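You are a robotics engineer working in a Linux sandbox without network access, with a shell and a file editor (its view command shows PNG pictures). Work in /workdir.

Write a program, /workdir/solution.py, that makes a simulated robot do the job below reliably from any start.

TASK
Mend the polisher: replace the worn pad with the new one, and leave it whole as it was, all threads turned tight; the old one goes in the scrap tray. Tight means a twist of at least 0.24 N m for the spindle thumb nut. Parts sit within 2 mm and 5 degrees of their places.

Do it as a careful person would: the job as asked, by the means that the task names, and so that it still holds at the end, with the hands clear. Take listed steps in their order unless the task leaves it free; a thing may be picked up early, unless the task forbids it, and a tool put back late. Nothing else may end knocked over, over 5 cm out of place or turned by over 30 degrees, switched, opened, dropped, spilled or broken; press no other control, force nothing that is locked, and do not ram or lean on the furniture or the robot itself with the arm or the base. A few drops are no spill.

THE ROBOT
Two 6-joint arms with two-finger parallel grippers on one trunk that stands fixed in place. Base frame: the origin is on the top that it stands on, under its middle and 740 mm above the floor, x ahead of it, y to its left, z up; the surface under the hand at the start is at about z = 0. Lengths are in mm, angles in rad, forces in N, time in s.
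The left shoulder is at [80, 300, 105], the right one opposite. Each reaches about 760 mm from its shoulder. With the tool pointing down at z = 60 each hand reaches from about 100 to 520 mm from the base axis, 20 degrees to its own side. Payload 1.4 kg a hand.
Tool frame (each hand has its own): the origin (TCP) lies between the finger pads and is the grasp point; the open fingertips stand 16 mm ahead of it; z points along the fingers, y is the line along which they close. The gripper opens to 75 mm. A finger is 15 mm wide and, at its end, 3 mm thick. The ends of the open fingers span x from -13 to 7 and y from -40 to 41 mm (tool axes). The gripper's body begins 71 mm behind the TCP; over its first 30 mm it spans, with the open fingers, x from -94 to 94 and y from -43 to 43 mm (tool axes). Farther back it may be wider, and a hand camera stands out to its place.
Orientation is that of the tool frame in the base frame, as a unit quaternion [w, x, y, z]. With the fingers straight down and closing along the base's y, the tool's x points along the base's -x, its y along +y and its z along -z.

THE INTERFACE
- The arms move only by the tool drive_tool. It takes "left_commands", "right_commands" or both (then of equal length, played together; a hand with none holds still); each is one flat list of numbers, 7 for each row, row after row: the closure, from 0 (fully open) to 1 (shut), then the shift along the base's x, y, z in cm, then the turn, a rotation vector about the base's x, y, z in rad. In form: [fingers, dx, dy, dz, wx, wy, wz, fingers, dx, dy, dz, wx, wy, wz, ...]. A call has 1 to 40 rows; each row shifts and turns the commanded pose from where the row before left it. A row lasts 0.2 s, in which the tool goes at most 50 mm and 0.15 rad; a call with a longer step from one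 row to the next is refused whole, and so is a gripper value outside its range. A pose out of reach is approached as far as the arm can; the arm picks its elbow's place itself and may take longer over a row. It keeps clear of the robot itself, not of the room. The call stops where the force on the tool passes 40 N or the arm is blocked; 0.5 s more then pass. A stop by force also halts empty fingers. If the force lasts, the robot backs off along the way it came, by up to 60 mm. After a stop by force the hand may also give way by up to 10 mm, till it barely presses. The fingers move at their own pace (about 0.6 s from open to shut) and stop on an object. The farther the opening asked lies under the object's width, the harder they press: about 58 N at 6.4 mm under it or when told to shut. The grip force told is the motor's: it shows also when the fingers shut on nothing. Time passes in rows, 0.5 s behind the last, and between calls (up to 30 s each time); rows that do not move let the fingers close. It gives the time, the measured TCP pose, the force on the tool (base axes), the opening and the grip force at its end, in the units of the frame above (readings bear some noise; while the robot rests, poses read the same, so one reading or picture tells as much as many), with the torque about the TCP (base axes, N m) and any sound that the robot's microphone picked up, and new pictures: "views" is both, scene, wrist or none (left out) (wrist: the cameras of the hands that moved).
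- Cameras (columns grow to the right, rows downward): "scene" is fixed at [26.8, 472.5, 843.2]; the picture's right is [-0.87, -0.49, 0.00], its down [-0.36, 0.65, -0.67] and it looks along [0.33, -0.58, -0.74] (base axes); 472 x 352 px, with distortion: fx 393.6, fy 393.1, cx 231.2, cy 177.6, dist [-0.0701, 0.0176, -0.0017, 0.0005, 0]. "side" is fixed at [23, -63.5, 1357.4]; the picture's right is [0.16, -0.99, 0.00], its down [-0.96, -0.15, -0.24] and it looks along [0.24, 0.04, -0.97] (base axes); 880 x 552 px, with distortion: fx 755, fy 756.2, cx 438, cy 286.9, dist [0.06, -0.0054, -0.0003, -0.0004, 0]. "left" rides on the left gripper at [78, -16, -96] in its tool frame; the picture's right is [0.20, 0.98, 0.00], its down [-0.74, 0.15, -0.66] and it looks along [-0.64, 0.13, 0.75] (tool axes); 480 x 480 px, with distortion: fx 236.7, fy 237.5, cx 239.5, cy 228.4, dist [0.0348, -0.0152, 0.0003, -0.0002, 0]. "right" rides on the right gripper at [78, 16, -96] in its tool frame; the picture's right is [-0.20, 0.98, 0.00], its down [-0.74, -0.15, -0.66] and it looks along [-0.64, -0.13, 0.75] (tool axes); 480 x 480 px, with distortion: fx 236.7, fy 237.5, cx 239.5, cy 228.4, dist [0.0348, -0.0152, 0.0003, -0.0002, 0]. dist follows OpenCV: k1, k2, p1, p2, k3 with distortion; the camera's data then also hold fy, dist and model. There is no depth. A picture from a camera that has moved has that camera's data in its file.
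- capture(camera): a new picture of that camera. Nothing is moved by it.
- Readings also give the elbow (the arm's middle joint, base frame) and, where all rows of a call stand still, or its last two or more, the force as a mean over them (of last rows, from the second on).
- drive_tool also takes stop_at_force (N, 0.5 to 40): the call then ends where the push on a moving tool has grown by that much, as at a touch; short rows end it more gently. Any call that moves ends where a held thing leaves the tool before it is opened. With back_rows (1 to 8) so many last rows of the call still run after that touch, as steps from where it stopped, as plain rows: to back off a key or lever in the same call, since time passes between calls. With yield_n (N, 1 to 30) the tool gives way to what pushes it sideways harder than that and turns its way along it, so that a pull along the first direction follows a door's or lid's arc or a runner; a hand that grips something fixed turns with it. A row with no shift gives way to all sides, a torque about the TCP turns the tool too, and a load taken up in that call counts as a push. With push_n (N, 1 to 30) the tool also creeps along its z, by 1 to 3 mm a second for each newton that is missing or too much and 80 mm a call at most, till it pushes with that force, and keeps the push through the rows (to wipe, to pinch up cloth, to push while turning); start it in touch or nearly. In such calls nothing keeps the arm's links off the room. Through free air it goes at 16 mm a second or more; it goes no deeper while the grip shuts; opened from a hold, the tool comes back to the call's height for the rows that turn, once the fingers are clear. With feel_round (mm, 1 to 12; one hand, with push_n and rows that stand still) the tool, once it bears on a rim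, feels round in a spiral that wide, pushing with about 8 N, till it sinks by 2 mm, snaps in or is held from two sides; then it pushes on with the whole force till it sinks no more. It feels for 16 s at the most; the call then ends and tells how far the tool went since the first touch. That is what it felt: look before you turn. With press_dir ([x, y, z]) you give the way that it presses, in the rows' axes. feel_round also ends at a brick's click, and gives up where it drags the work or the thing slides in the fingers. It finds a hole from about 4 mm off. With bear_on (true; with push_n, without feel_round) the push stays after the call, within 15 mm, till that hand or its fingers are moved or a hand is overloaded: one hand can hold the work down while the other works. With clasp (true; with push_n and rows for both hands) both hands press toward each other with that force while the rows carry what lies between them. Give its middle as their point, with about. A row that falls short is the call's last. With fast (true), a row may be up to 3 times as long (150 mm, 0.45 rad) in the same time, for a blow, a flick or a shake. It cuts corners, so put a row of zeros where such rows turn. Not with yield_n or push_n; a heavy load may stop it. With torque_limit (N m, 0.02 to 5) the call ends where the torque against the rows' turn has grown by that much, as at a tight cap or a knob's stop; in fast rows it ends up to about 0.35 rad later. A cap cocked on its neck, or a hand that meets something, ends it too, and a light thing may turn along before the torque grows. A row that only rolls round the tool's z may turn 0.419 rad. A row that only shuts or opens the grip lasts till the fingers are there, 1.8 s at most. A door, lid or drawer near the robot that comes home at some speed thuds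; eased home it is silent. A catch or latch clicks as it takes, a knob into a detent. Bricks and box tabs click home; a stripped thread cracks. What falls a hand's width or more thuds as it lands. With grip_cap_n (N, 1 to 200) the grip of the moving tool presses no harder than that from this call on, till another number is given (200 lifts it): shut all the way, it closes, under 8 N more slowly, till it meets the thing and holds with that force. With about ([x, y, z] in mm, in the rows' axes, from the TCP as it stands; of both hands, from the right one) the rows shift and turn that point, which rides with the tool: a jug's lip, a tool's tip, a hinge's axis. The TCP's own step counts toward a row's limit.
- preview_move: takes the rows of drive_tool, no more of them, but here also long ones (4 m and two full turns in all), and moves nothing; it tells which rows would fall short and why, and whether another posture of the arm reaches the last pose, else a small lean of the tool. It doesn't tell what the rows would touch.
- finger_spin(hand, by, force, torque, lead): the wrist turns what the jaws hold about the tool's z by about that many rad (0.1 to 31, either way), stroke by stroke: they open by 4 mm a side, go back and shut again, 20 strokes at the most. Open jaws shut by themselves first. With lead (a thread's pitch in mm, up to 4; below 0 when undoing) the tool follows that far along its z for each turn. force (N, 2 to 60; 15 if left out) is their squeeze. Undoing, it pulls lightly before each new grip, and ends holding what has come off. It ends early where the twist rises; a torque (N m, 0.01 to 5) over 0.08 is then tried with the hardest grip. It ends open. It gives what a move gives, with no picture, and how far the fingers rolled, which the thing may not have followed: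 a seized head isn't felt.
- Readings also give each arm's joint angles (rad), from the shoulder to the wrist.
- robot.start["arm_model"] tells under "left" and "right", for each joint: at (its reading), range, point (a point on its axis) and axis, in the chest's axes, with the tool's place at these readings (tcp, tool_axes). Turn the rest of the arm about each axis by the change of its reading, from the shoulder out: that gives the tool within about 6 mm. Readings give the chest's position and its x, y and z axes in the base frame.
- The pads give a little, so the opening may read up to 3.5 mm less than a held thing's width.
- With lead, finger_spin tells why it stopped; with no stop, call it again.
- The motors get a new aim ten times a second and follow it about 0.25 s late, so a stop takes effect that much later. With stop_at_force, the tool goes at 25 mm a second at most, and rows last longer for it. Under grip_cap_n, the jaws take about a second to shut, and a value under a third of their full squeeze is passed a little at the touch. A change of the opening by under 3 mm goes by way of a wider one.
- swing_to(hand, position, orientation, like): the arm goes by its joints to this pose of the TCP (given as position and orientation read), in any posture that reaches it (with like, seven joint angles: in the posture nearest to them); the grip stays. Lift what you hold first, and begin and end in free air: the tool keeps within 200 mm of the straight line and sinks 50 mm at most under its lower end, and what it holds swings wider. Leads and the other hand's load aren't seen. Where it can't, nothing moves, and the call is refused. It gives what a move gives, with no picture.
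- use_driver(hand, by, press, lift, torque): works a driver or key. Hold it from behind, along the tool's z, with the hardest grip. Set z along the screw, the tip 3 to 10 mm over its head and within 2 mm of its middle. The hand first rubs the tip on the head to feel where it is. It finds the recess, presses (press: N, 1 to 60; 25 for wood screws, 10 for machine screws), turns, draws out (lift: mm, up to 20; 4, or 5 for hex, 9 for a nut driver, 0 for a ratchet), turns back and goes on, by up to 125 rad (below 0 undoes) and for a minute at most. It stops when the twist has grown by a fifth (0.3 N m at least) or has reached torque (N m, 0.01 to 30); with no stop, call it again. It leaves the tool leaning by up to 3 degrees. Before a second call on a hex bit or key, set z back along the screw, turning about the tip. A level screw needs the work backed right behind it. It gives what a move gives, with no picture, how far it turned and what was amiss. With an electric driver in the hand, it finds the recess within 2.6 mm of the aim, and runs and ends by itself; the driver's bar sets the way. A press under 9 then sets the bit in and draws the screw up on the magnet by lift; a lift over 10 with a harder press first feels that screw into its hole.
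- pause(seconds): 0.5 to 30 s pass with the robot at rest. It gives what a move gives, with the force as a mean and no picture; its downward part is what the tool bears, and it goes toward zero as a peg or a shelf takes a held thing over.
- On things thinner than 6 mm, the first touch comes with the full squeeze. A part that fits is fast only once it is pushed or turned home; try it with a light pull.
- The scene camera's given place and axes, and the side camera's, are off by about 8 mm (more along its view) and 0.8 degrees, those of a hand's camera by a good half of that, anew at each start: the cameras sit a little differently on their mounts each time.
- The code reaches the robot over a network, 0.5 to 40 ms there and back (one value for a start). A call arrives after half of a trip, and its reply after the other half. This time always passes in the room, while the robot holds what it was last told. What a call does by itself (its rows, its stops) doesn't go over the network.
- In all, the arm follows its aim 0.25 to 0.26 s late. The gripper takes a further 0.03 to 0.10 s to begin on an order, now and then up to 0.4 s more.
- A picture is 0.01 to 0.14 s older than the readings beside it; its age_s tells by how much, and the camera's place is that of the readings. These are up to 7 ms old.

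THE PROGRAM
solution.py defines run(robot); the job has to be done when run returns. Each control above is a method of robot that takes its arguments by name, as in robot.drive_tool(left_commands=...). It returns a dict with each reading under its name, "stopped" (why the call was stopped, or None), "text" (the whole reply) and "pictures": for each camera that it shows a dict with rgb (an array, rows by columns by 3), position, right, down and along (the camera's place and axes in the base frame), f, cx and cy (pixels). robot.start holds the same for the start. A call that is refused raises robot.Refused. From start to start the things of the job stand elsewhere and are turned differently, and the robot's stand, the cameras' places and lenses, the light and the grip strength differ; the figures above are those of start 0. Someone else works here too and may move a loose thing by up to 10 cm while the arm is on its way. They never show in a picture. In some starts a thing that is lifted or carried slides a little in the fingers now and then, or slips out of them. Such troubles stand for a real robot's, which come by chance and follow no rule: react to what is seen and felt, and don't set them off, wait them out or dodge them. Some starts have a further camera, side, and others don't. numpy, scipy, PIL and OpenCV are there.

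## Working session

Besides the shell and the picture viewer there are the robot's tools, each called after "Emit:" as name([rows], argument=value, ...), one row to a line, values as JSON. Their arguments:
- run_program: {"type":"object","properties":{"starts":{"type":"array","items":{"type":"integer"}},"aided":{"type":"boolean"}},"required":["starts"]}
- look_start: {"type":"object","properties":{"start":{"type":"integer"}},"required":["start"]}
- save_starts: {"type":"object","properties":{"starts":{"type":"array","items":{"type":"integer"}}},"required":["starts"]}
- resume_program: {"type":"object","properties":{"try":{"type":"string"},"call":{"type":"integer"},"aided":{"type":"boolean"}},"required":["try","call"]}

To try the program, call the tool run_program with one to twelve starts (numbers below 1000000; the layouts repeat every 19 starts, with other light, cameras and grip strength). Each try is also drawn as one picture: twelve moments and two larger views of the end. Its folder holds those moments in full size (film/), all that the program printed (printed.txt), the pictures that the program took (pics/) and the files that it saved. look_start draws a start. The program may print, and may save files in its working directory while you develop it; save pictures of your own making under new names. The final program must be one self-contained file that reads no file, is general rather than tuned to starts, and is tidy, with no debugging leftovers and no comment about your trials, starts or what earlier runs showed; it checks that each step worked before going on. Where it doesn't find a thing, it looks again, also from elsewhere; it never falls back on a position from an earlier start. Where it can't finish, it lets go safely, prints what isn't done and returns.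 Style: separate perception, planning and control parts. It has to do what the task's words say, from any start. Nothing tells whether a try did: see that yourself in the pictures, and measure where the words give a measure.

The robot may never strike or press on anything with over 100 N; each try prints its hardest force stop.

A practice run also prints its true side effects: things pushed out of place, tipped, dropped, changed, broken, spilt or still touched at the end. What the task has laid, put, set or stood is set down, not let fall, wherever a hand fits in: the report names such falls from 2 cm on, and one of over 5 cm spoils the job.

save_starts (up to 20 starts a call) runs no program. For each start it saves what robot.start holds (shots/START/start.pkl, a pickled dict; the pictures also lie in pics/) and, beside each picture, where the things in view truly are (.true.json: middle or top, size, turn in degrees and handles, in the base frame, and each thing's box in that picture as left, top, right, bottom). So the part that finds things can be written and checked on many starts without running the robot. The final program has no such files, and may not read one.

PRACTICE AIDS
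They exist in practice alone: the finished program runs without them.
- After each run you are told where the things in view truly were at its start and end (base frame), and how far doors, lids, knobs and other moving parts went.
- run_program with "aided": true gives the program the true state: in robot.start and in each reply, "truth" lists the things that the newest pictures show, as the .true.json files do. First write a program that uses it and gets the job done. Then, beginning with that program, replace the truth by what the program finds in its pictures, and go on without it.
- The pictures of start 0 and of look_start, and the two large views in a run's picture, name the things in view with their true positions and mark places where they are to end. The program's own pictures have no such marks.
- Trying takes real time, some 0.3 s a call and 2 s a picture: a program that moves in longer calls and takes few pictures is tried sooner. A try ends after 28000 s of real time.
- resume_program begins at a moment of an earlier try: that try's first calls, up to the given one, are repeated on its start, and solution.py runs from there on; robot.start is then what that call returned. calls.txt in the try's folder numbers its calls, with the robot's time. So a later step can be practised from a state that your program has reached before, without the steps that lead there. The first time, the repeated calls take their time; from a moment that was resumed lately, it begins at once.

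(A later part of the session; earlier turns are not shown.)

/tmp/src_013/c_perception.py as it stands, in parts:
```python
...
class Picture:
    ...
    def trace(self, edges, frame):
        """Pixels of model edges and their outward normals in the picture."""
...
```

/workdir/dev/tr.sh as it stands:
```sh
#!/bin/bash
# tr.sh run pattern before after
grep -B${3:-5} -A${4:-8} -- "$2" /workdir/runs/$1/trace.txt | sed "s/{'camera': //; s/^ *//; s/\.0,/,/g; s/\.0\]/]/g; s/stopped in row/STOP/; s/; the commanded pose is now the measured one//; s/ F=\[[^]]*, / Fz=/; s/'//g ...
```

Emit:
run_program(starts=[34,35,36,37,38,29,30,21,23,31,26,33], aided=true)

```text
start 34: the program ran to its end; ended at 489 s after 299 calls; force stops 0; side effects: none; picture: runs/013_start34/film.png
truly, at the start (base frame, mm): spindle polisher middle [239.0, -37.0, 58.0], turned -88.0 degrees; new pad middle [219.0, -186.0, 21.0], turned -88.0 degrees; clamp flange middle [239.0, -37.0, 97.0], turned -88.0 degrees; spindle thumb nut middle [239.0, -37.0, 109.0], turned -88.0 degrees; worn pad middle [239.0, -37.0, 81.0], turned -88.0 degrees; scrap top [315.0, 110.0, 4.0], turned -90.0 degrees; pad board middle [219.0, -186.0, 4.0], turned -88.0 degrees; red plug middle [230.0, -340.0, 7.0], turned 90.0 degrees; yellow plug middle [230.0, -405.0, 7.0], turned 90.0 degrees; scrap tray middle [315.0, 110.0, 15.0], turned -90.0 degrees; blue plug middle [230.0, -470.0, 7.0], turned 90.0 degrees; polisher leaflet middle [495.0, -94.0, 303.0], turned -88.0 degrees; wiring chart middle [491.0, -570.0, 303.0], turned -90.0 degrees
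truly, at the end (base frame, mm): spindle polisher middle [239.0, -37.0, 58.0], turned -88.0 degrees; new pad middle [239.0, -37.0, 80.0], turned -102.0 degrees; clamp flange middle [239.0, -37.0, 97.0], turned -82.0 degrees; spindle thumb nut middle [239.0, -37.0, 109.0], turned 176.0 degrees; worn pad middle [309.0, 111.0, 17.0], turned -29.0 degrees; scrap top [315.0, 110.0, 4.0], turned -90.0 degrees; red plug middle [230.0, -340.0, 7.0], turned 90.0 degrees; yellow plug middle [230.0, -405.0, 7.0], turned 90.0 degrees; pad board middle [219.0, -186.0, 4.0], turned -88.0 degrees; blue plug middle [230.0, -470.0, 7.0], turned 90.0 degrees; scrap tray middle [315.0, 110.0, 15.0], turned -90.0 degrees; polisher leaflet middle [495.0, -94.0, 303.0], turned -88.0 degrees; wiring chart middle [491.0, -570.0, 303.0], turned -90.0 degrees
The polisher is mended.
cpu 19

start 35: the program ran to its end; ended at 659 s after 413 calls; force stops 0; side effects: none; picture: runs/013_start35/film.png
truly, at the start (base frame, mm): spindle polisher middle [399.0, -16.0, 58.0], turned -115.0 degrees; new pad middle [314.0, -140.0, 21.0], turned -115.0 degrees; clamp flange middle [399.0, -16.0, 97.0], turned -115.0 degrees; spindle thumb nut middle [399.0, -16.0, 109.0], turned -115.0 degrees; worn pad middle [399.0, -16.0, 81.0], turned -115.0 degrees; scrap top [415.0, 160.0, 4.0], turned -90.0 degrees; red plug middle [330.0, -290.0, 7.0], turned 90.0 degrees; yellow plug middle [330.0, -355.0, 7.0], turned 90.0 degrees; scrap tray middle [415.0, 160.0, 15.0], turned -90.0 degrees; blue plug middle [330.0, -420.0, 7.0], turned 90.0 degrees; pad board middle [314.0, -140.0, 4.0], turned -115.0 degrees; wiring chart middle [596.0, -522.0, 303.0], turned -91.0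 degrees; polisher leaflet middle [598.0, -63.0, 303.0], turned -90.0 degrees
truly, at the end (base frame, mm): spindle polisher middle [399.0, -16.0, 58.0], turned -115.0 degrees; new pad middle [399.0, -15.0, 80.0], turned -161.0 degrees; clamp flange middle [399.0, -15.0, 97.0], turned -139.0 degrees; spindle thumb nut middle [399.0, -16.0, 109.0], turned 148.0 degrees; worn pad middle [407.0, 166.0, 17.0], turned -100.0 degrees; scrap top [415.0, 160.0, 4.0], turned -90.0 degrees; red plug middle [330.0, -290.0, 7.0], turned 90.0 degrees; yellow plug middle [330.0, -355.0, 7.0], turned 90.0 degrees; blue plug middle [330.0, -420.0, 7.0], turned 90.0 degrees; pad board middle [314.0, -140.0, 4.0], turned -115.0 degrees; scrap tray middle [415.0, 160.0, 15.0], turned -90.0 degrees; wiring chart middle [596.0, -522.0, 303.0], turned -91.0 degrees; polisher leaflet middle [598.0, -63.0, 303.0], turned -90.0 degrees
The polisher is mended.
cpu 22

start 36: the program ran to its end; ended at 465 s after 280 calls; force stops 0; side effects: none; picture: runs/013_start36/film.png
truly, at the start (base frame, mm): spindle polisher middle [254.0, 3.0, 58.0], turned -113.0 degrees; new pad middle [245.0, -184.0, 21.0], turned -111.0 degrees; clamp flange middle [254.0, 3.0, 97.0], turned -113.0 degrees; spindle thumb nut middle [254.0, 3.0, 109.0], turned -113.0 degrees; worn pad middle [254.0, 3.0, 81.0], turned -113.0 degrees; scrap top [415.0, 160.0, 4.0], turned -90.0 degrees; red plug middle [330.0, -290.0, 7.0], turned 90.0 degrees; yellow plug middle [330.0, -355.0, 7.0], turned 90.0 degrees; scrap tray middle [415.0, 160.0, 15.0], turned -90.0 degrees; blue plug middle [330.0, -420.0, 7.0], turned 90.0 degrees; pad board middle [245.0, -184.0, 4.0], turned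 -111.0 degrees; wiring chart middle [591.0, -520.0, 303.0], turned -90.0 degrees; polisher leaflet middle [598.0, -59.0, 303.0], turned -91.0 degrees
truly, at the end (base frame, mm): spindle polisher middle [254.0, 3.0, 58.0], turned -113.0 degrees; new pad middle [254.0, 3.0, 80.0], turned -86.0 degrees; clamp flange middle [254.0, 3.0, 97.0], turned -112.0 degrees; spindle thumb nut middle [254.0, 3.0, 109.0], turned -125.0 degrees; worn pad middle [406.0, 153.0, 17.0], turned -55.0 degrees; scrap top [416.0, 160.0, 4.0], turned -90.0 degrees; yellow plug middle [330.0, -355.0, 7.0], turned 90.0 degrees; red plug middle [330.0, -290.0, 7.0], turned 90.0 degrees; blue plug middle [330.0, -420.0, 7.0], turned 90.0 degrees; pad board middle [245.0, -184.0, 4.0], turned -111.0 degrees; scrap tray middle [416.0, 160.0, 15.0], turned -90.0 degrees; wiring chart middle [591.0, -520.0, 303.0], turned -90.0 degrees
The polisher is mended.
cpu 19

start 37: the program ran to its end; ended at 525 s after 324 calls; force stops 0; side effects: none; picture: runs/013_start37/film.png
truly, at the start (base frame, mm): spindle polisher middle [150.0, 2.0, 58.0], turned -92.0 degrees; new pad middle [236.0, -170.0, 21.0], turned -81.0 degrees; clamp flange middle [150.0, 2.0, 97.0], turned -92.0 degrees; spindle thumb nut middle [150.0, 2.0, 109.0], turned -92.0 degrees; worn pad middle [150.0, 2.0, 81.0], turned -92.0 degrees; scrap top [328.0, 14.0, 4.0], turned -165.0 degrees; red plug middle [230.0, -290.0, 7.0], turned 90.0 degrees; pad board middle [236.0, -170.0, 4.0], turned -81.0 degrees; yellow plug middle [230.0, -355.0, 7.0], turned 90.0 degrees; blue plug middle [230.0, -420.0, 7.0], turned 90.0 degrees; polisher leaflet middle [492.0, -72.0, 303.0], turned -91.0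 degrees; scrap tray middle [328.0, 14.0, 15.0], turned -165.0 degrees; wiring chart middle [491.0, -520.0, 303.0], turned -90.0 degrees
truly, at the end (base frame, mm): spindle polisher middle [150.0, 2.0, 58.0], turned -92.0 degrees; new pad middle [151.0, 2.0, 80.0], turned -89.0 degrees; clamp flange middle [151.0, 2.0, 97.0], turned -89.0 degrees; spindle thumb nut middle [150.0, 2.0, 109.0], turned -170.0 degrees; worn pad middle [320.0, 17.0, 17.0], turned -113.0 degrees; scrap top [328.0, 14.0, 4.0], turned -165.0 degrees; red plug middle [230.0, -290.0, 7.0], turned 90.0 degrees; yellow plug middle [230.0, -355.0, 7.0], turned 90.0 degrees; blue plug middle [230.0, -420.0, 7.0], turned 90.0 degrees; pad board middle [236.0, -170.0, 4.0], turned -81.0 degrees; wiring chart middle [491.0, -520.0, 303.0], turned -90.0 degrees; scrap tray middle [328.0, 14.0, 15.0], turned -165.0 degrees; polisher leaflet middle [492.0, -72.0, 303.0], turned -91.0 degrees
The polisher is mended.
cpu 19

start 38: the program ran to its end; ended at 538 s after 329 calls; force stops 0; side effects: none; picture: runs/013_start38/film.png
truly, at the start (base frame, mm): spindle polisher middle [217.0, 41.0, 58.0], turned -70.0 degrees; new pad middle [335.0, -90.0, 21.0], turned -70.0 degrees; clamp flange middle [217.0, 41.0, 97.0], turned -70.0 degrees; spindle thumb nut middle [217.0, 41.0, 109.0], turned -70.0 degrees; worn pad middle [217.0, 41.0, 81.0], turned -70.0 degrees; scrap top [475.0, 79.0, 4.0], turned 65.0 degrees; yellow plug middle [380.0, -305.0, 7.0], turned 90.0 degrees; red plug middle [380.0, -240.0, 7.0], turned 90.0 degrees; blue plug middle [380.0, -370.0, 7.0], turned 90.0 degrees; pad board middle [335.0, -90.0, 4.0], turned -70.0 degrees; scrap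 tray middle [475.0, 79.0, 15.0], turned 65.0 degrees; wiring chart middle [641.0, -470.0, 303.0], turned -90.0 degrees; polisher leaflet middle [641.0, 33.0, 303.0], turned -90.0 degrees
truly, at the end (base frame, mm): spindle polisher middle [217.0, 41.0, 58.0], turned -71.0 degrees; new pad middle [217.0, 41.0, 80.0], turned -42.0 degrees; clamp flange middle [216.0, 41.0, 97.0], turned -77.0 degrees; spindle thumb nut middle [217.0, 41.0, 109.0], turned -91.0 degrees; worn pad middle [462.0, 98.0, 17.0], turned -5.0 degrees; scrap top [474.0, 82.0, 4.0], turned 65.0 degrees; yellow plug middle [380.0, -305.0, 7.0], turned 90.0 degrees; blue plug middle [380.0, -370.0, 7.0], turned 90.0 degrees; red plug middle [380.0, -240.0, 7.0], turned 90.0 degrees; pad board middle [335.0, -90.0, 4.0], turned -70.0 degrees; scrap tray middle [474.0, 82.0, 15.0], turned 65.0 degrees; wiring chart middle [641.0, -470.0, 303.0], turned -90.0 degrees
Trying again: the clamp flange slipped out of the fingers.
The polisher is mended.
cpu 24

start 29: the program ran to its end; ended at 446 s after 268 calls; force stops 0; side effects: none; picture: runs/013_start29/film.png
truly, at the start (base frame, mm): spindle polisher middle [287.0, 131.0, 58.0], turned -43.0 degrees; new pad middle [321.0, -121.0, 21.0], turned -94.0 degrees; clamp flange middle [287.0, 131.0, 97.0], turned -43.0 degrees; spindle thumb nut middle [287.0, 131.0, 109.0], turned -43.0 degrees; worn pad middle [287.0, 131.0, 81.0], turned -43.0 degrees; scrap top [465.0, 110.0, 4.0], turned -90.0 degrees; red plug middle [380.0, -340.0, 7.0], turned 90.0 degrees; yellow plug middle [380.0, -405.0, 7.0], turned 90.0 degrees; blue plug middle [380.0, -470.0, 7.0], turned 90.0 degrees; pad board middle [321.0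, -121.0, 4.0], turned -94.0 degrees; scrap tray middle [465.0, 110.0, 15.0], turned -90.0 degrees; polisher leaflet middle [642.0, -90.0, 303.0], turned -91.0 degrees; wiring chart middle [641.0, -570.0, 303.0], turned -90.0 degrees
truly, at the end (base frame, mm): spindle polisher middle [287.0, 131.0, 58.0], turned -43.0 degrees; new pad middle [287.0, 131.0, 80.0], turned -72.0 degrees; clamp flange middle [287.0, 131.0, 97.0], turned -43.0 degrees; spindle thumb nut middle [287.0, 131.0, 109.0], turned -103.0 degrees; worn pad middle [445.0, 107.0, 17.0], turned 14.0 degrees; scrap top [465.0, 110.0, 4.0], turned -90.0 degrees; red plug middle [380.0, -340.0, 7.0], turned 90.0 degrees; yellow plug middle [380.0, -405.0, 7.0], turned 90.0 degrees; blue plug middle [380.0, -470.0, 7.0], turned 90.0 degrees; pad board middle [321.0, -121.0, 4.0], turned -94.0 degrees; scrap tray middle [465.0, 110.0, 15.0], turned -90.0 degrees
The polisher is mended.
cpu 18

start 30: the program ran to its end; ended at 548 s after 350 calls; force stops 0; side effects: none; picture: runs/013_start30/film.png
truly, at the start (base frame, mm): spindle polisher middle [182.0, 105.0, 58.0], turned -79.0 degrees; new pad middle [185.0, -45.0, 21.0], turned -79.0 degrees; clamp flange middle [182.0, 105.0, 97.0], turned -79.0 degrees; spindle thumb nut middle [182.0, 105.0, 109.0], turned -79.0 degrees; worn pad middle [182.0, 105.0, 81.0], turned -79.0 degrees; scrap top [265.0, 260.0, 4.0], turned -90.0 degrees; scrap tray middle [265.0, 260.0, 15.0], turned -90.0 degrees; wiring chart middle [441.0, -420.0, 303.0], turned -90.0 degrees; blue plug middle [180.0, -320.0, 7.0], turned 90.0 degrees; yellow plug middle [180.0, -255.0, 7.0], turned 90.0 degrees; red plug middle [180.0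, -190.0, 7.0], turned 90.0 degrees; polisher leaflet middle [447.0, 59.0, 303.0], turned -90.0 degrees
truly, at the end (base frame, mm): spindle polisher middle [182.0, 105.0, 58.0], turned -79.0 degrees; new pad middle [182.0, 105.0, 80.0], turned -92.0 degrees; clamp flange middle [182.0, 105.0, 97.0], turned 157.0 degrees; spindle thumb nut middle [182.0, 105.0, 109.0], turned -30.0 degrees; worn pad middle [254.0, 264.0, 17.0], turned -23.0 degrees; scrap top [265.0, 260.0, 4.0], turned -90.0 degrees; blue plug middle [180.0, -320.0, 7.0], turned 90.0 degrees; yellow plug middle [180.0, -255.0, 7.0], turned 90.0 degrees; scrap tray middle [265.0, 260.0, 15.0], turned -90.0 degrees; red plug middle [180.0, -190.0, 7.0], turned 90.0 degrees; wiring chart middle [441.0, -420.0, 303.0], turned -90.0 degrees; pad board middle [185.0, -45.0, 4.0], turned -79.0 degrees; polisher leaflet middle [447.0, 59.0, 303.0], turned -90.0 degrees
The polisher is mended.
cpu 21

start 21: the program ran to its end; ended at 591 s after 368 calls; force stops 0; side effects: none; picture: runs/013_start21/film.png
truly, at the start (base frame, mm): spindle polisher middle [310.0, -19.0, 58.0], turned -114.0 degrees; new pad middle [227.0, -144.0, 21.0], turned -114.0 degrees; clamp flange middle [310.0, -19.0, 97.0], turned -114.0 degrees; spindle thumb nut middle [310.0, -19.0, 109.0], turned -114.0 degrees; worn pad middle [310.0, -19.0, 81.0], turned -114.0 degrees; scrap top [315.0, 160.0, 4.0], turned -90.0 degrees; red plug middle [230.0, -290.0, 7.0], turned 90.0 degrees; scrap tray middle [315.0, 160.0, 15.0], turned -90.0 degrees; pad board middle [227.0, -144.0, 4.0], turned -114.0 degrees; yellow plug middle [230.0, -355.0, 7.0], turned 90.0 degrees; blue plug middle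 [230.0, -420.0, 7.0], turned 90.0 degrees; polisher leaflet middle [491.0, 31.0, 303.0], turned -90.0 degrees; wiring chart middle [491.0, -520.0, 303.0], turned -90.0 degrees
truly, at the end (base frame, mm): spindle polisher middle [310.0, -19.0, 58.0], turned -114.0 degrees; new pad middle [310.0, -19.0, 80.0], turned -52.0 degrees; clamp flange middle [310.0, -19.0, 97.0], turned -109.0 degrees; spindle thumb nut middle [310.0, -19.0, 109.0], turned -140.0 degrees; worn pad middle [295.0, 168.0, 17.0], turned -103.0 degrees; scrap top [315.0, 160.0, 4.0], turned -90.0 degrees; red plug middle [230.0, -290.0, 7.0], turned 90.0 degrees; yellow plug middle [230.0, -355.0, 7.0], turned 90.0 degrees; blue plug middle [230.0, -420.0, 7.0], turned 90.0 degrees; pad board middle [227.0, -144.0, 4.0], turned -114.0 degrees; scrap tray middle [315.0, 160.0, 15.0], turned -90.0 degrees; wiring chart middle [491.0, -520.0, 303.0], turned -90.0 degrees; polisher leaflet middle [491.0, 31.0, 303.0], turned -90.0 degrees
The polisher is mended.
cpu 20

start 23: the program ran to its end; ended at 619 s after 401 calls; force stops 0; side effects: none; picture: runs/013_start23/film.png
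truly, at the start (base frame, mm): spindle polisher middle [323.0, -98.0, 58.0], turned -84.0 degrees; new pad middle [216.0, -240.0, 21.0], turned -94.0 degrees; clamp flange middle [323.0, -98.0, 97.0], turned -84.0 degrees; spindle thumb nut middle [323.0, -98.0, 109.0], turned -84.0 degrees; worn pad middle [323.0, -98.0, 81.0], turned -84.0 degrees; scrap top [315.0, 110.0, 4.0], turned -90.0 degrees; yellow plug middle [230.0, -405.0, 7.0], turned 90.0 degrees; red plug middle [230.0, -340.0, 7.0], turned 90.0 degrees; blue plug middle [230.0, -470.0, 7.0], turned 90.0 degrees; pad board middle [216.0, -240.0, 4.0], turned -94.0 degrees; scrap tray middle [315.0, 110.0, 15.0], turned -90.0 degrees; wiring chart middle [491.0, -570.0, 303.0], turned -90.0 degrees; polisher leaflet middle [491.0, -78.0, 303.0], turned -91.0 degrees
truly, at the end (base frame, mm): spindle polisher middle [323.0, -98.0, 58.0], turned -84.0 degrees; new pad middle [323.0, -99.0, 80.0], turned -65.0 degrees; clamp flange middle [323.0, -99.0, 97.0], turned -84.0 degrees; spindle thumb nut middle [323.0, -98.0, 109.0], turned -125.0 degrees; worn pad middle [318.0, 111.0, 17.0], turned -99.0 degrees; scrap top [315.0, 110.0, 4.0], turned -90.0 degrees; red plug middle [230.0, -340.0, 7.0], turned 90.0 degrees; pad board middle [216.0, -240.0, 4.0], turned -94.0 degrees; yellow plug middle [230.0, -405.0, 7.0], turned 90.0 degrees; blue plug middle [230.0, -470.0, 7.0], turned 90.0 degrees; scrap tray middle [315.0, 110.0, 15.0], turned -90.0 degrees; polisher leaflet middle [491.0, -78.0, 303.0], turned -91.0 degrees; wiring chart middle [491.0, -570.0, 303.0], turned -90.0 degrees
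The polisher is mended.
cpu 21

start 31: the program ran to its end; ended at 464 s after 272 calls; force stops 0; side effects: none; picture: runs/013_start31/film.png
truly, at the start (base frame, mm): spindle polisher middle [195.0, -29.0, 58.0], turned -72.0 degrees; new pad middle [321.0, -137.0, 21.0], turned -72.0 degrees; clamp flange middle [195.0, -29.0, 97.0], turned -72.0 degrees; spindle thumb nut middle [195.0, -29.0, 109.0], turned -72.0 degrees; worn pad middle [195.0, -29.0, 81.0], turned -72.0 degrees; scrap top [471.0, -35.0, 4.0], turned -8.0 degrees; red plug middle [380.0, -340.0, 7.0], turned 90.0 degrees; yellow plug middle [380.0, -405.0, 7.0], turned 90.0 degrees; blue plug middle [380.0, -470.0, 7.0], turned 90.0 degrees; pad board middle [321.0, -137.0, 4.0], turned -72.0 degrees; scrap tray middle [471.0, -35.0, 15.0], turned -8.0 degrees; polisher leaflet middle [644.0, -81.0, 303.0], turned -91.0 degrees; wiring chart middle [641.0, -570.0, 303.0], turned -90.0 degrees
truly, at the end (base frame, mm): spindle polisher middle [195.0, -29.0, 58.0], turned -72.0 degrees; new pad middle [195.0, -29.0, 80.0], turned -41.0 degrees; clamp flange middle [195.0, -29.0, 97.0], turned -74.0 degrees; spindle thumb nut middle [195.0, -29.0, 109.0], turned -83.0 degrees; worn pad middle [475.0, -30.0, 17.0], turned -137.0 degrees; scrap top [471.0, -35.0, 4.0], turned -7.0 degrees; red plug middle [380.0, -340.0, 7.0], turned 90.0 degrees; yellow plug middle [380.0, -405.0, 7.0], turned 90.0 degrees; pad board middle [321.0, -137.0, 4.0], turned -72.0 degrees; blue plug middle [380.0, -470.0, 7.0], turned 90.0 degrees; scrap tray middle [471.0, -35.0, 15.0], turned -7.0 degrees
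The polisher is mended.
cpu 20

start 26: the program ran to its end; ended at 469 s after 285 calls; force stops 0; side effects: none; picture: runs/013_start26/film.png
truly, at the start (base frame, mm): spindle polisher middle [284.0, -147.0, 58.0], turned -95.0 degrees; new pad middle [247.0, -292.0, 21.0], turned -95.0 degrees; clamp flange middle [284.0, -147.0, 97.0], turned -95.0 degrees; spindle thumb nut middle [284.0, -147.0, 109.0], turned -95.0 degrees; worn pad middle [284.0, -147.0, 81.0], turned -95.0 degrees; scrap top [365.0, 60.0, 4.0], turned -90.0 degrees; pad board middle [247.0, -292.0, 4.0], turned -95.0 degrees; red plug middle [280.0, -390.0, 7.0], turned 90.0 degrees; yellow plug middle [280.0, -455.0, 7.0], turned 90.0 degrees; blue plug middle [280.0, -520.0, 7.0], turned 90.0 degrees; scrap tray middle [365.0, 60.0, 15.0], turned -90.0 degrees; polisher leaflet middle [540.0, -138.0, 303.0], turned -91.0 degrees; wiring chart middle [541.0, -620.0, 303.0], turned -90.0 degrees
truly, at the end (base frame, mm): spindle polisher middle [284.0, -147.0, 58.0], turned -95.0 degrees; new pad middle [284.0, -147.0, 80.0], turned -144.0 degrees; clamp flange middle [285.0, -147.0, 97.0], turned -75.0 degrees; spindle thumb nut middle [284.0, -147.0, 109.0], turned -144.0 degrees; worn pad middle [356.0, 53.0, 17.0], turned -35.0 degrees; scrap top [365.0, 60.0, 4.0], turned -90.0 degrees; pad board middle [247.0, -292.0, 4.0], turned -95.0 degrees; red plug middle [280.0, -390.0, 7.0], turned 90.0 degrees; yellow plug middle [280.0, -455.0, 7.0], turned 90.0 degrees; blue plug middle [280.0, -520.0, 7.0], turned 90.0 degrees; scrap tray middle [365.0, 60.0, 15.0], turned -90.0 degrees; polisher leaflet middle [540.0, -138.0, 303.0], turned -91.0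 degrees; wiring chart middle [541.0, -620.0, 303.0], turned -90.0 degrees
The polisher is mended.
cpu 19

start 33: the program ran to its end; ended at 483 s after 290 calls; force stops 0; side effects: none; picture: runs/013_start33/film.png
truly, at the start (base frame, mm): spindle polisher middle [177.0, -16.0, 58.0], turned -116.0 degrees; new pad middle [216.0, -189.0, 21.0], turned -98.0 degrees; clamp flange middle [177.0, -16.0, 97.0], turned -116.0 degrees; spindle thumb nut middle [177.0, -16.0, 109.0], turned -116.0 degrees; worn pad middle [177.0, -16.0, 81.0], turned -116.0 degrees; scrap top [315.0, 160.0, 4.0], turned -90.0 degrees; red plug middle [230.0, -290.0, 7.0], turned 90.0 degrees; pad board middle [216.0, -189.0, 4.0], turned -98.0 degrees; yellow plug middle [230.0, -355.0, 7.0], turned 90.0 degrees; scrap tray middle [315.0, 160.0, 15.0], turned -90.0 degrees; blue plug middle [230.0, -420.0, 7.0], turned 90.0 degrees; polisher leaflet middle [500.0, -44.0, 303.0], turned -90.0 degrees; wiring chart middle [491.0, -520.0, 303.0], turned -90.0 degrees
truly, at the end (base frame, mm): spindle polisher middle [177.0, -16.0, 58.0], turned -116.0 degrees; new pad middle [178.0, -16.0, 80.0], turned -133.0 degrees; clamp flange middle [178.0, -16.0, 97.0], turned -106.0 degrees; spindle thumb nut middle [177.0, -16.0, 109.0], turned -123.0 degrees; worn pad middle [294.0, 163.0, 17.0], turned -44.0 degrees; scrap top [315.0, 160.0, 4.0], turned -90.0 degrees; red plug middle [230.0, -290.0, 7.0], turned 90.0 degrees; yellow plug middle [230.0, -355.0, 7.0], turned 90.0 degrees; blue plug middle [230.0, -420.0, 7.0], turned 90.0 degrees; pad board middle [216.0, -189.0, 4.0], turned -98.0 degrees; scrap tray middle [315.0, 160.0, 15.0], turned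 -90.0 degrees; wiring chart middle [491.0, -520.0, 303.0], turned -90.0 degrees; polisher leaflet middle [500.0, -44.0, 303.0], turned -90.0 degrees
The polisher is mended.
cpu 20
```

```bash
cd /workdir; cp -r src /tmp/src_013; cat > dev/sm.sh <<'E'
#!/bin/bash
# sm.sh NNN : short summary of a batch
for d in /workdir/runs/$1_start*; do t=$d/trace.txt
echo "${d##*start}: picks $(grep -c '^== pick' $t) finds $(grep -c '^== find' $t) tight $(grep '^   tighten' $t | sed 's/.*-> //' | tr -d '\n') z$(grep 'on_spindle thumb' $t | tail -1 | sed 's/.*-> //; s/share.*z//') ins$(awk '/^== /{f=0} /^== put_on/{f=1; printf " |"} f&&/press_down/&&$2>9{printf " %.0f",$6}' $t) strokes $(grep -c 'shut_on thumb' $t) $(grep '^   stroke' $t | tail -1 | sed 's/.*-> //')"; done
E
chmod +x dev/sm.sh; dev/sm.sh 013; dev/tr.sh 013_start38 'left the tool' 2 12
```

```text
21: picks 5 finds 1 tight 0.59  zTrue  102.5 ins | 107 69 | 108 95 | 115 109 strokes 38 <right tilt0.45 -0.6..1.5> 
23: picks 5 finds 2 tight 0.75  zTrue  102.7 ins | 107 69 | 108 93 | 114 108 strokes 38 <right tilt0.45 -0.9..1.3> 
26: picks 5 finds 1 tight 0.69  zTrue  101.9 ins | 108 69 | 107 94 | 109 strokes 22 <right tilt0.00 -1.4..2.6> 
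29: picks 5 finds 1 tight 0.67  zTrue  102.0 ins | 107 69 | 108 94 | 109 strokes 22 <left tilt0.00 -2.6..1.4> 
30: picks 5 finds 1 tight 0.57  zTrue  101.6 ins | 105 69 | 102 94 | 109 strokes 34 <left tilt0.10 -2.2..0.2> 
31: picks 5 finds 1 tight 0.68  zTrue  102.3 ins | 108 69 | 106 95 | 110 strokes 22 <right tilt0.00 -0.9..3.1> 
33: picks 5 finds 1 tight 0.68  zTrue  101.7 ins | 107 69 | 108 93 | 109 strokes 22 <right tilt0.00 -0.8..3.2> 
34: picks 5 finds 1 tight 0.69  zTrue  102.3 ins | 107 70 | 106 94 | 109 strokes 26 <right tilt0.10 -0.7..2.5> 
35: picks 5 finds 1 tight 0.57  zTrue  102.7 ins | 106 69 | 117 107 94 | 110 strokes 38 <right tilt0.45 -0.5..1.8> 
36: picks 5 finds 1 tight 0.70  zTrue  101.6 ins | 106 70 | 106 95 | 109 strokes 22 <left tilt0.10 -3.0..1.0> 
37: picks 5 finds 1 tight 0.63  zTrue  101.4 ins | 107 69 | 104 95 | 110 strokes 28 <left tilt0.00 -2.3..0.7> 
38: picks 6 finds 2 tight 0.66  zTrue  103.0 ins | 117 107 69 | 107 94 | 110 strokes 22 <right tilt0.10 -0.9..3.1> 
#176 t=284.2 l n=2 c=1.00 d=[ 0.1 -0.1 14.8] w=0.00 p=[166.1, 180.7, 28.9] Fz=-1.4] Mz=-0.01 W=35.1 
pull -> True 
#177 t=286.6 l n=5 c=1.00 d=[  0.8  -0.6 113.4] w=-0.00 p=[168.1, 179.5, 142.6] Fz=-0.3] Mz=0.0 W=4.8 STOP 5 (left hand): the held thing left the tool heard: thud
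== recover 
#178 t=287.7 l n=1 c=0.30 d=[0. 0. 0.] w=0.00 p=[167.8, 179.4, 142.6] Fz=0.1] Mz=0.02 W=52.5 
== find clamp flange
#179 t=289.2 l n=4 c=0.30 d=[-2.4  2.8 31.9] w=-0.11 p=[165.3, 181, 173.6] Fz=-2.8] Mz=-0.08 W=52.5  nut 7.0/-117.0
#180 capture left} [(w pad, [217, 41, 81], 0), (lange, [162, 173, 5], 0), (b nut, [210, -99, 7], 0), (n pad, [462, 98, 17], 0)]
observe  left  -> True share 1.00 moved [-0.  -1.  -0.2 -0.2  0.  -0.2] pol [226.1  31.4]
on_spindle clamp flange  -> False share 1.00 z 0.0
sight clamp flange  [260.   0.   0.] 480 -> 0.81 [177.7 167.8  -0.8] 
== pick clamp flange
pick clamp flange [177.7 167.8  -0.8]  inf -> <left c0.9 tilt0.10 -0.0> 
#181 t=291.1 l n=1 c=0.23 d=[0. 0. 0.] w=0.00 p=[165.6, 181.3, 174.5] Fz=-0.3] Mz=-0.02 W=57.5 
#182 t=292.3 l n=3 c=0.23 d=[  0.7  -0.7 -28. ] w=0.10 p=[166.2, 182, 147.6] Fz=1.4] Mz=0.04 W=57.5  nut 7.0/-117.0
```

```bash
cd /workdir; ls; ls dev src; wc -l src/*.py
```

```text
data
dev
pics
runs
shots
solution.py
src
start0
dev:
b1.py
b3.py
b4.py
b5.py
b6.py
b7.py
bm.py
build.py
cal.pkl
ds.py
e1.py
e2.py
e3.py
e4.py
e5.py
e6.py
e7.py
ed.py
kin.py
lib0.py
lib1.py
mont.py
p1.py
pics.py
rp.py
sm.sh
spy.py
t1.py
t2.py
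t3.py
t4.py
t5.py
t6.py
t7.py
t8.py
t9.py
tr.sh
u1.py
u2.py
u3.py
u4.py
vis0.py

src:
a_geometry.py
b_models.py
c_perception.py
d_tracker.py
e_planning.py
f_control.py
g_job.py
  140 src/a_geometry.py
   44 src/b_models.py
  361 src/c_perception.py
   86 src/d_tracker.py
  220 src/e_planning.py
  217 src/f_control.py
  521 src/g_job.py
 1589 total
```

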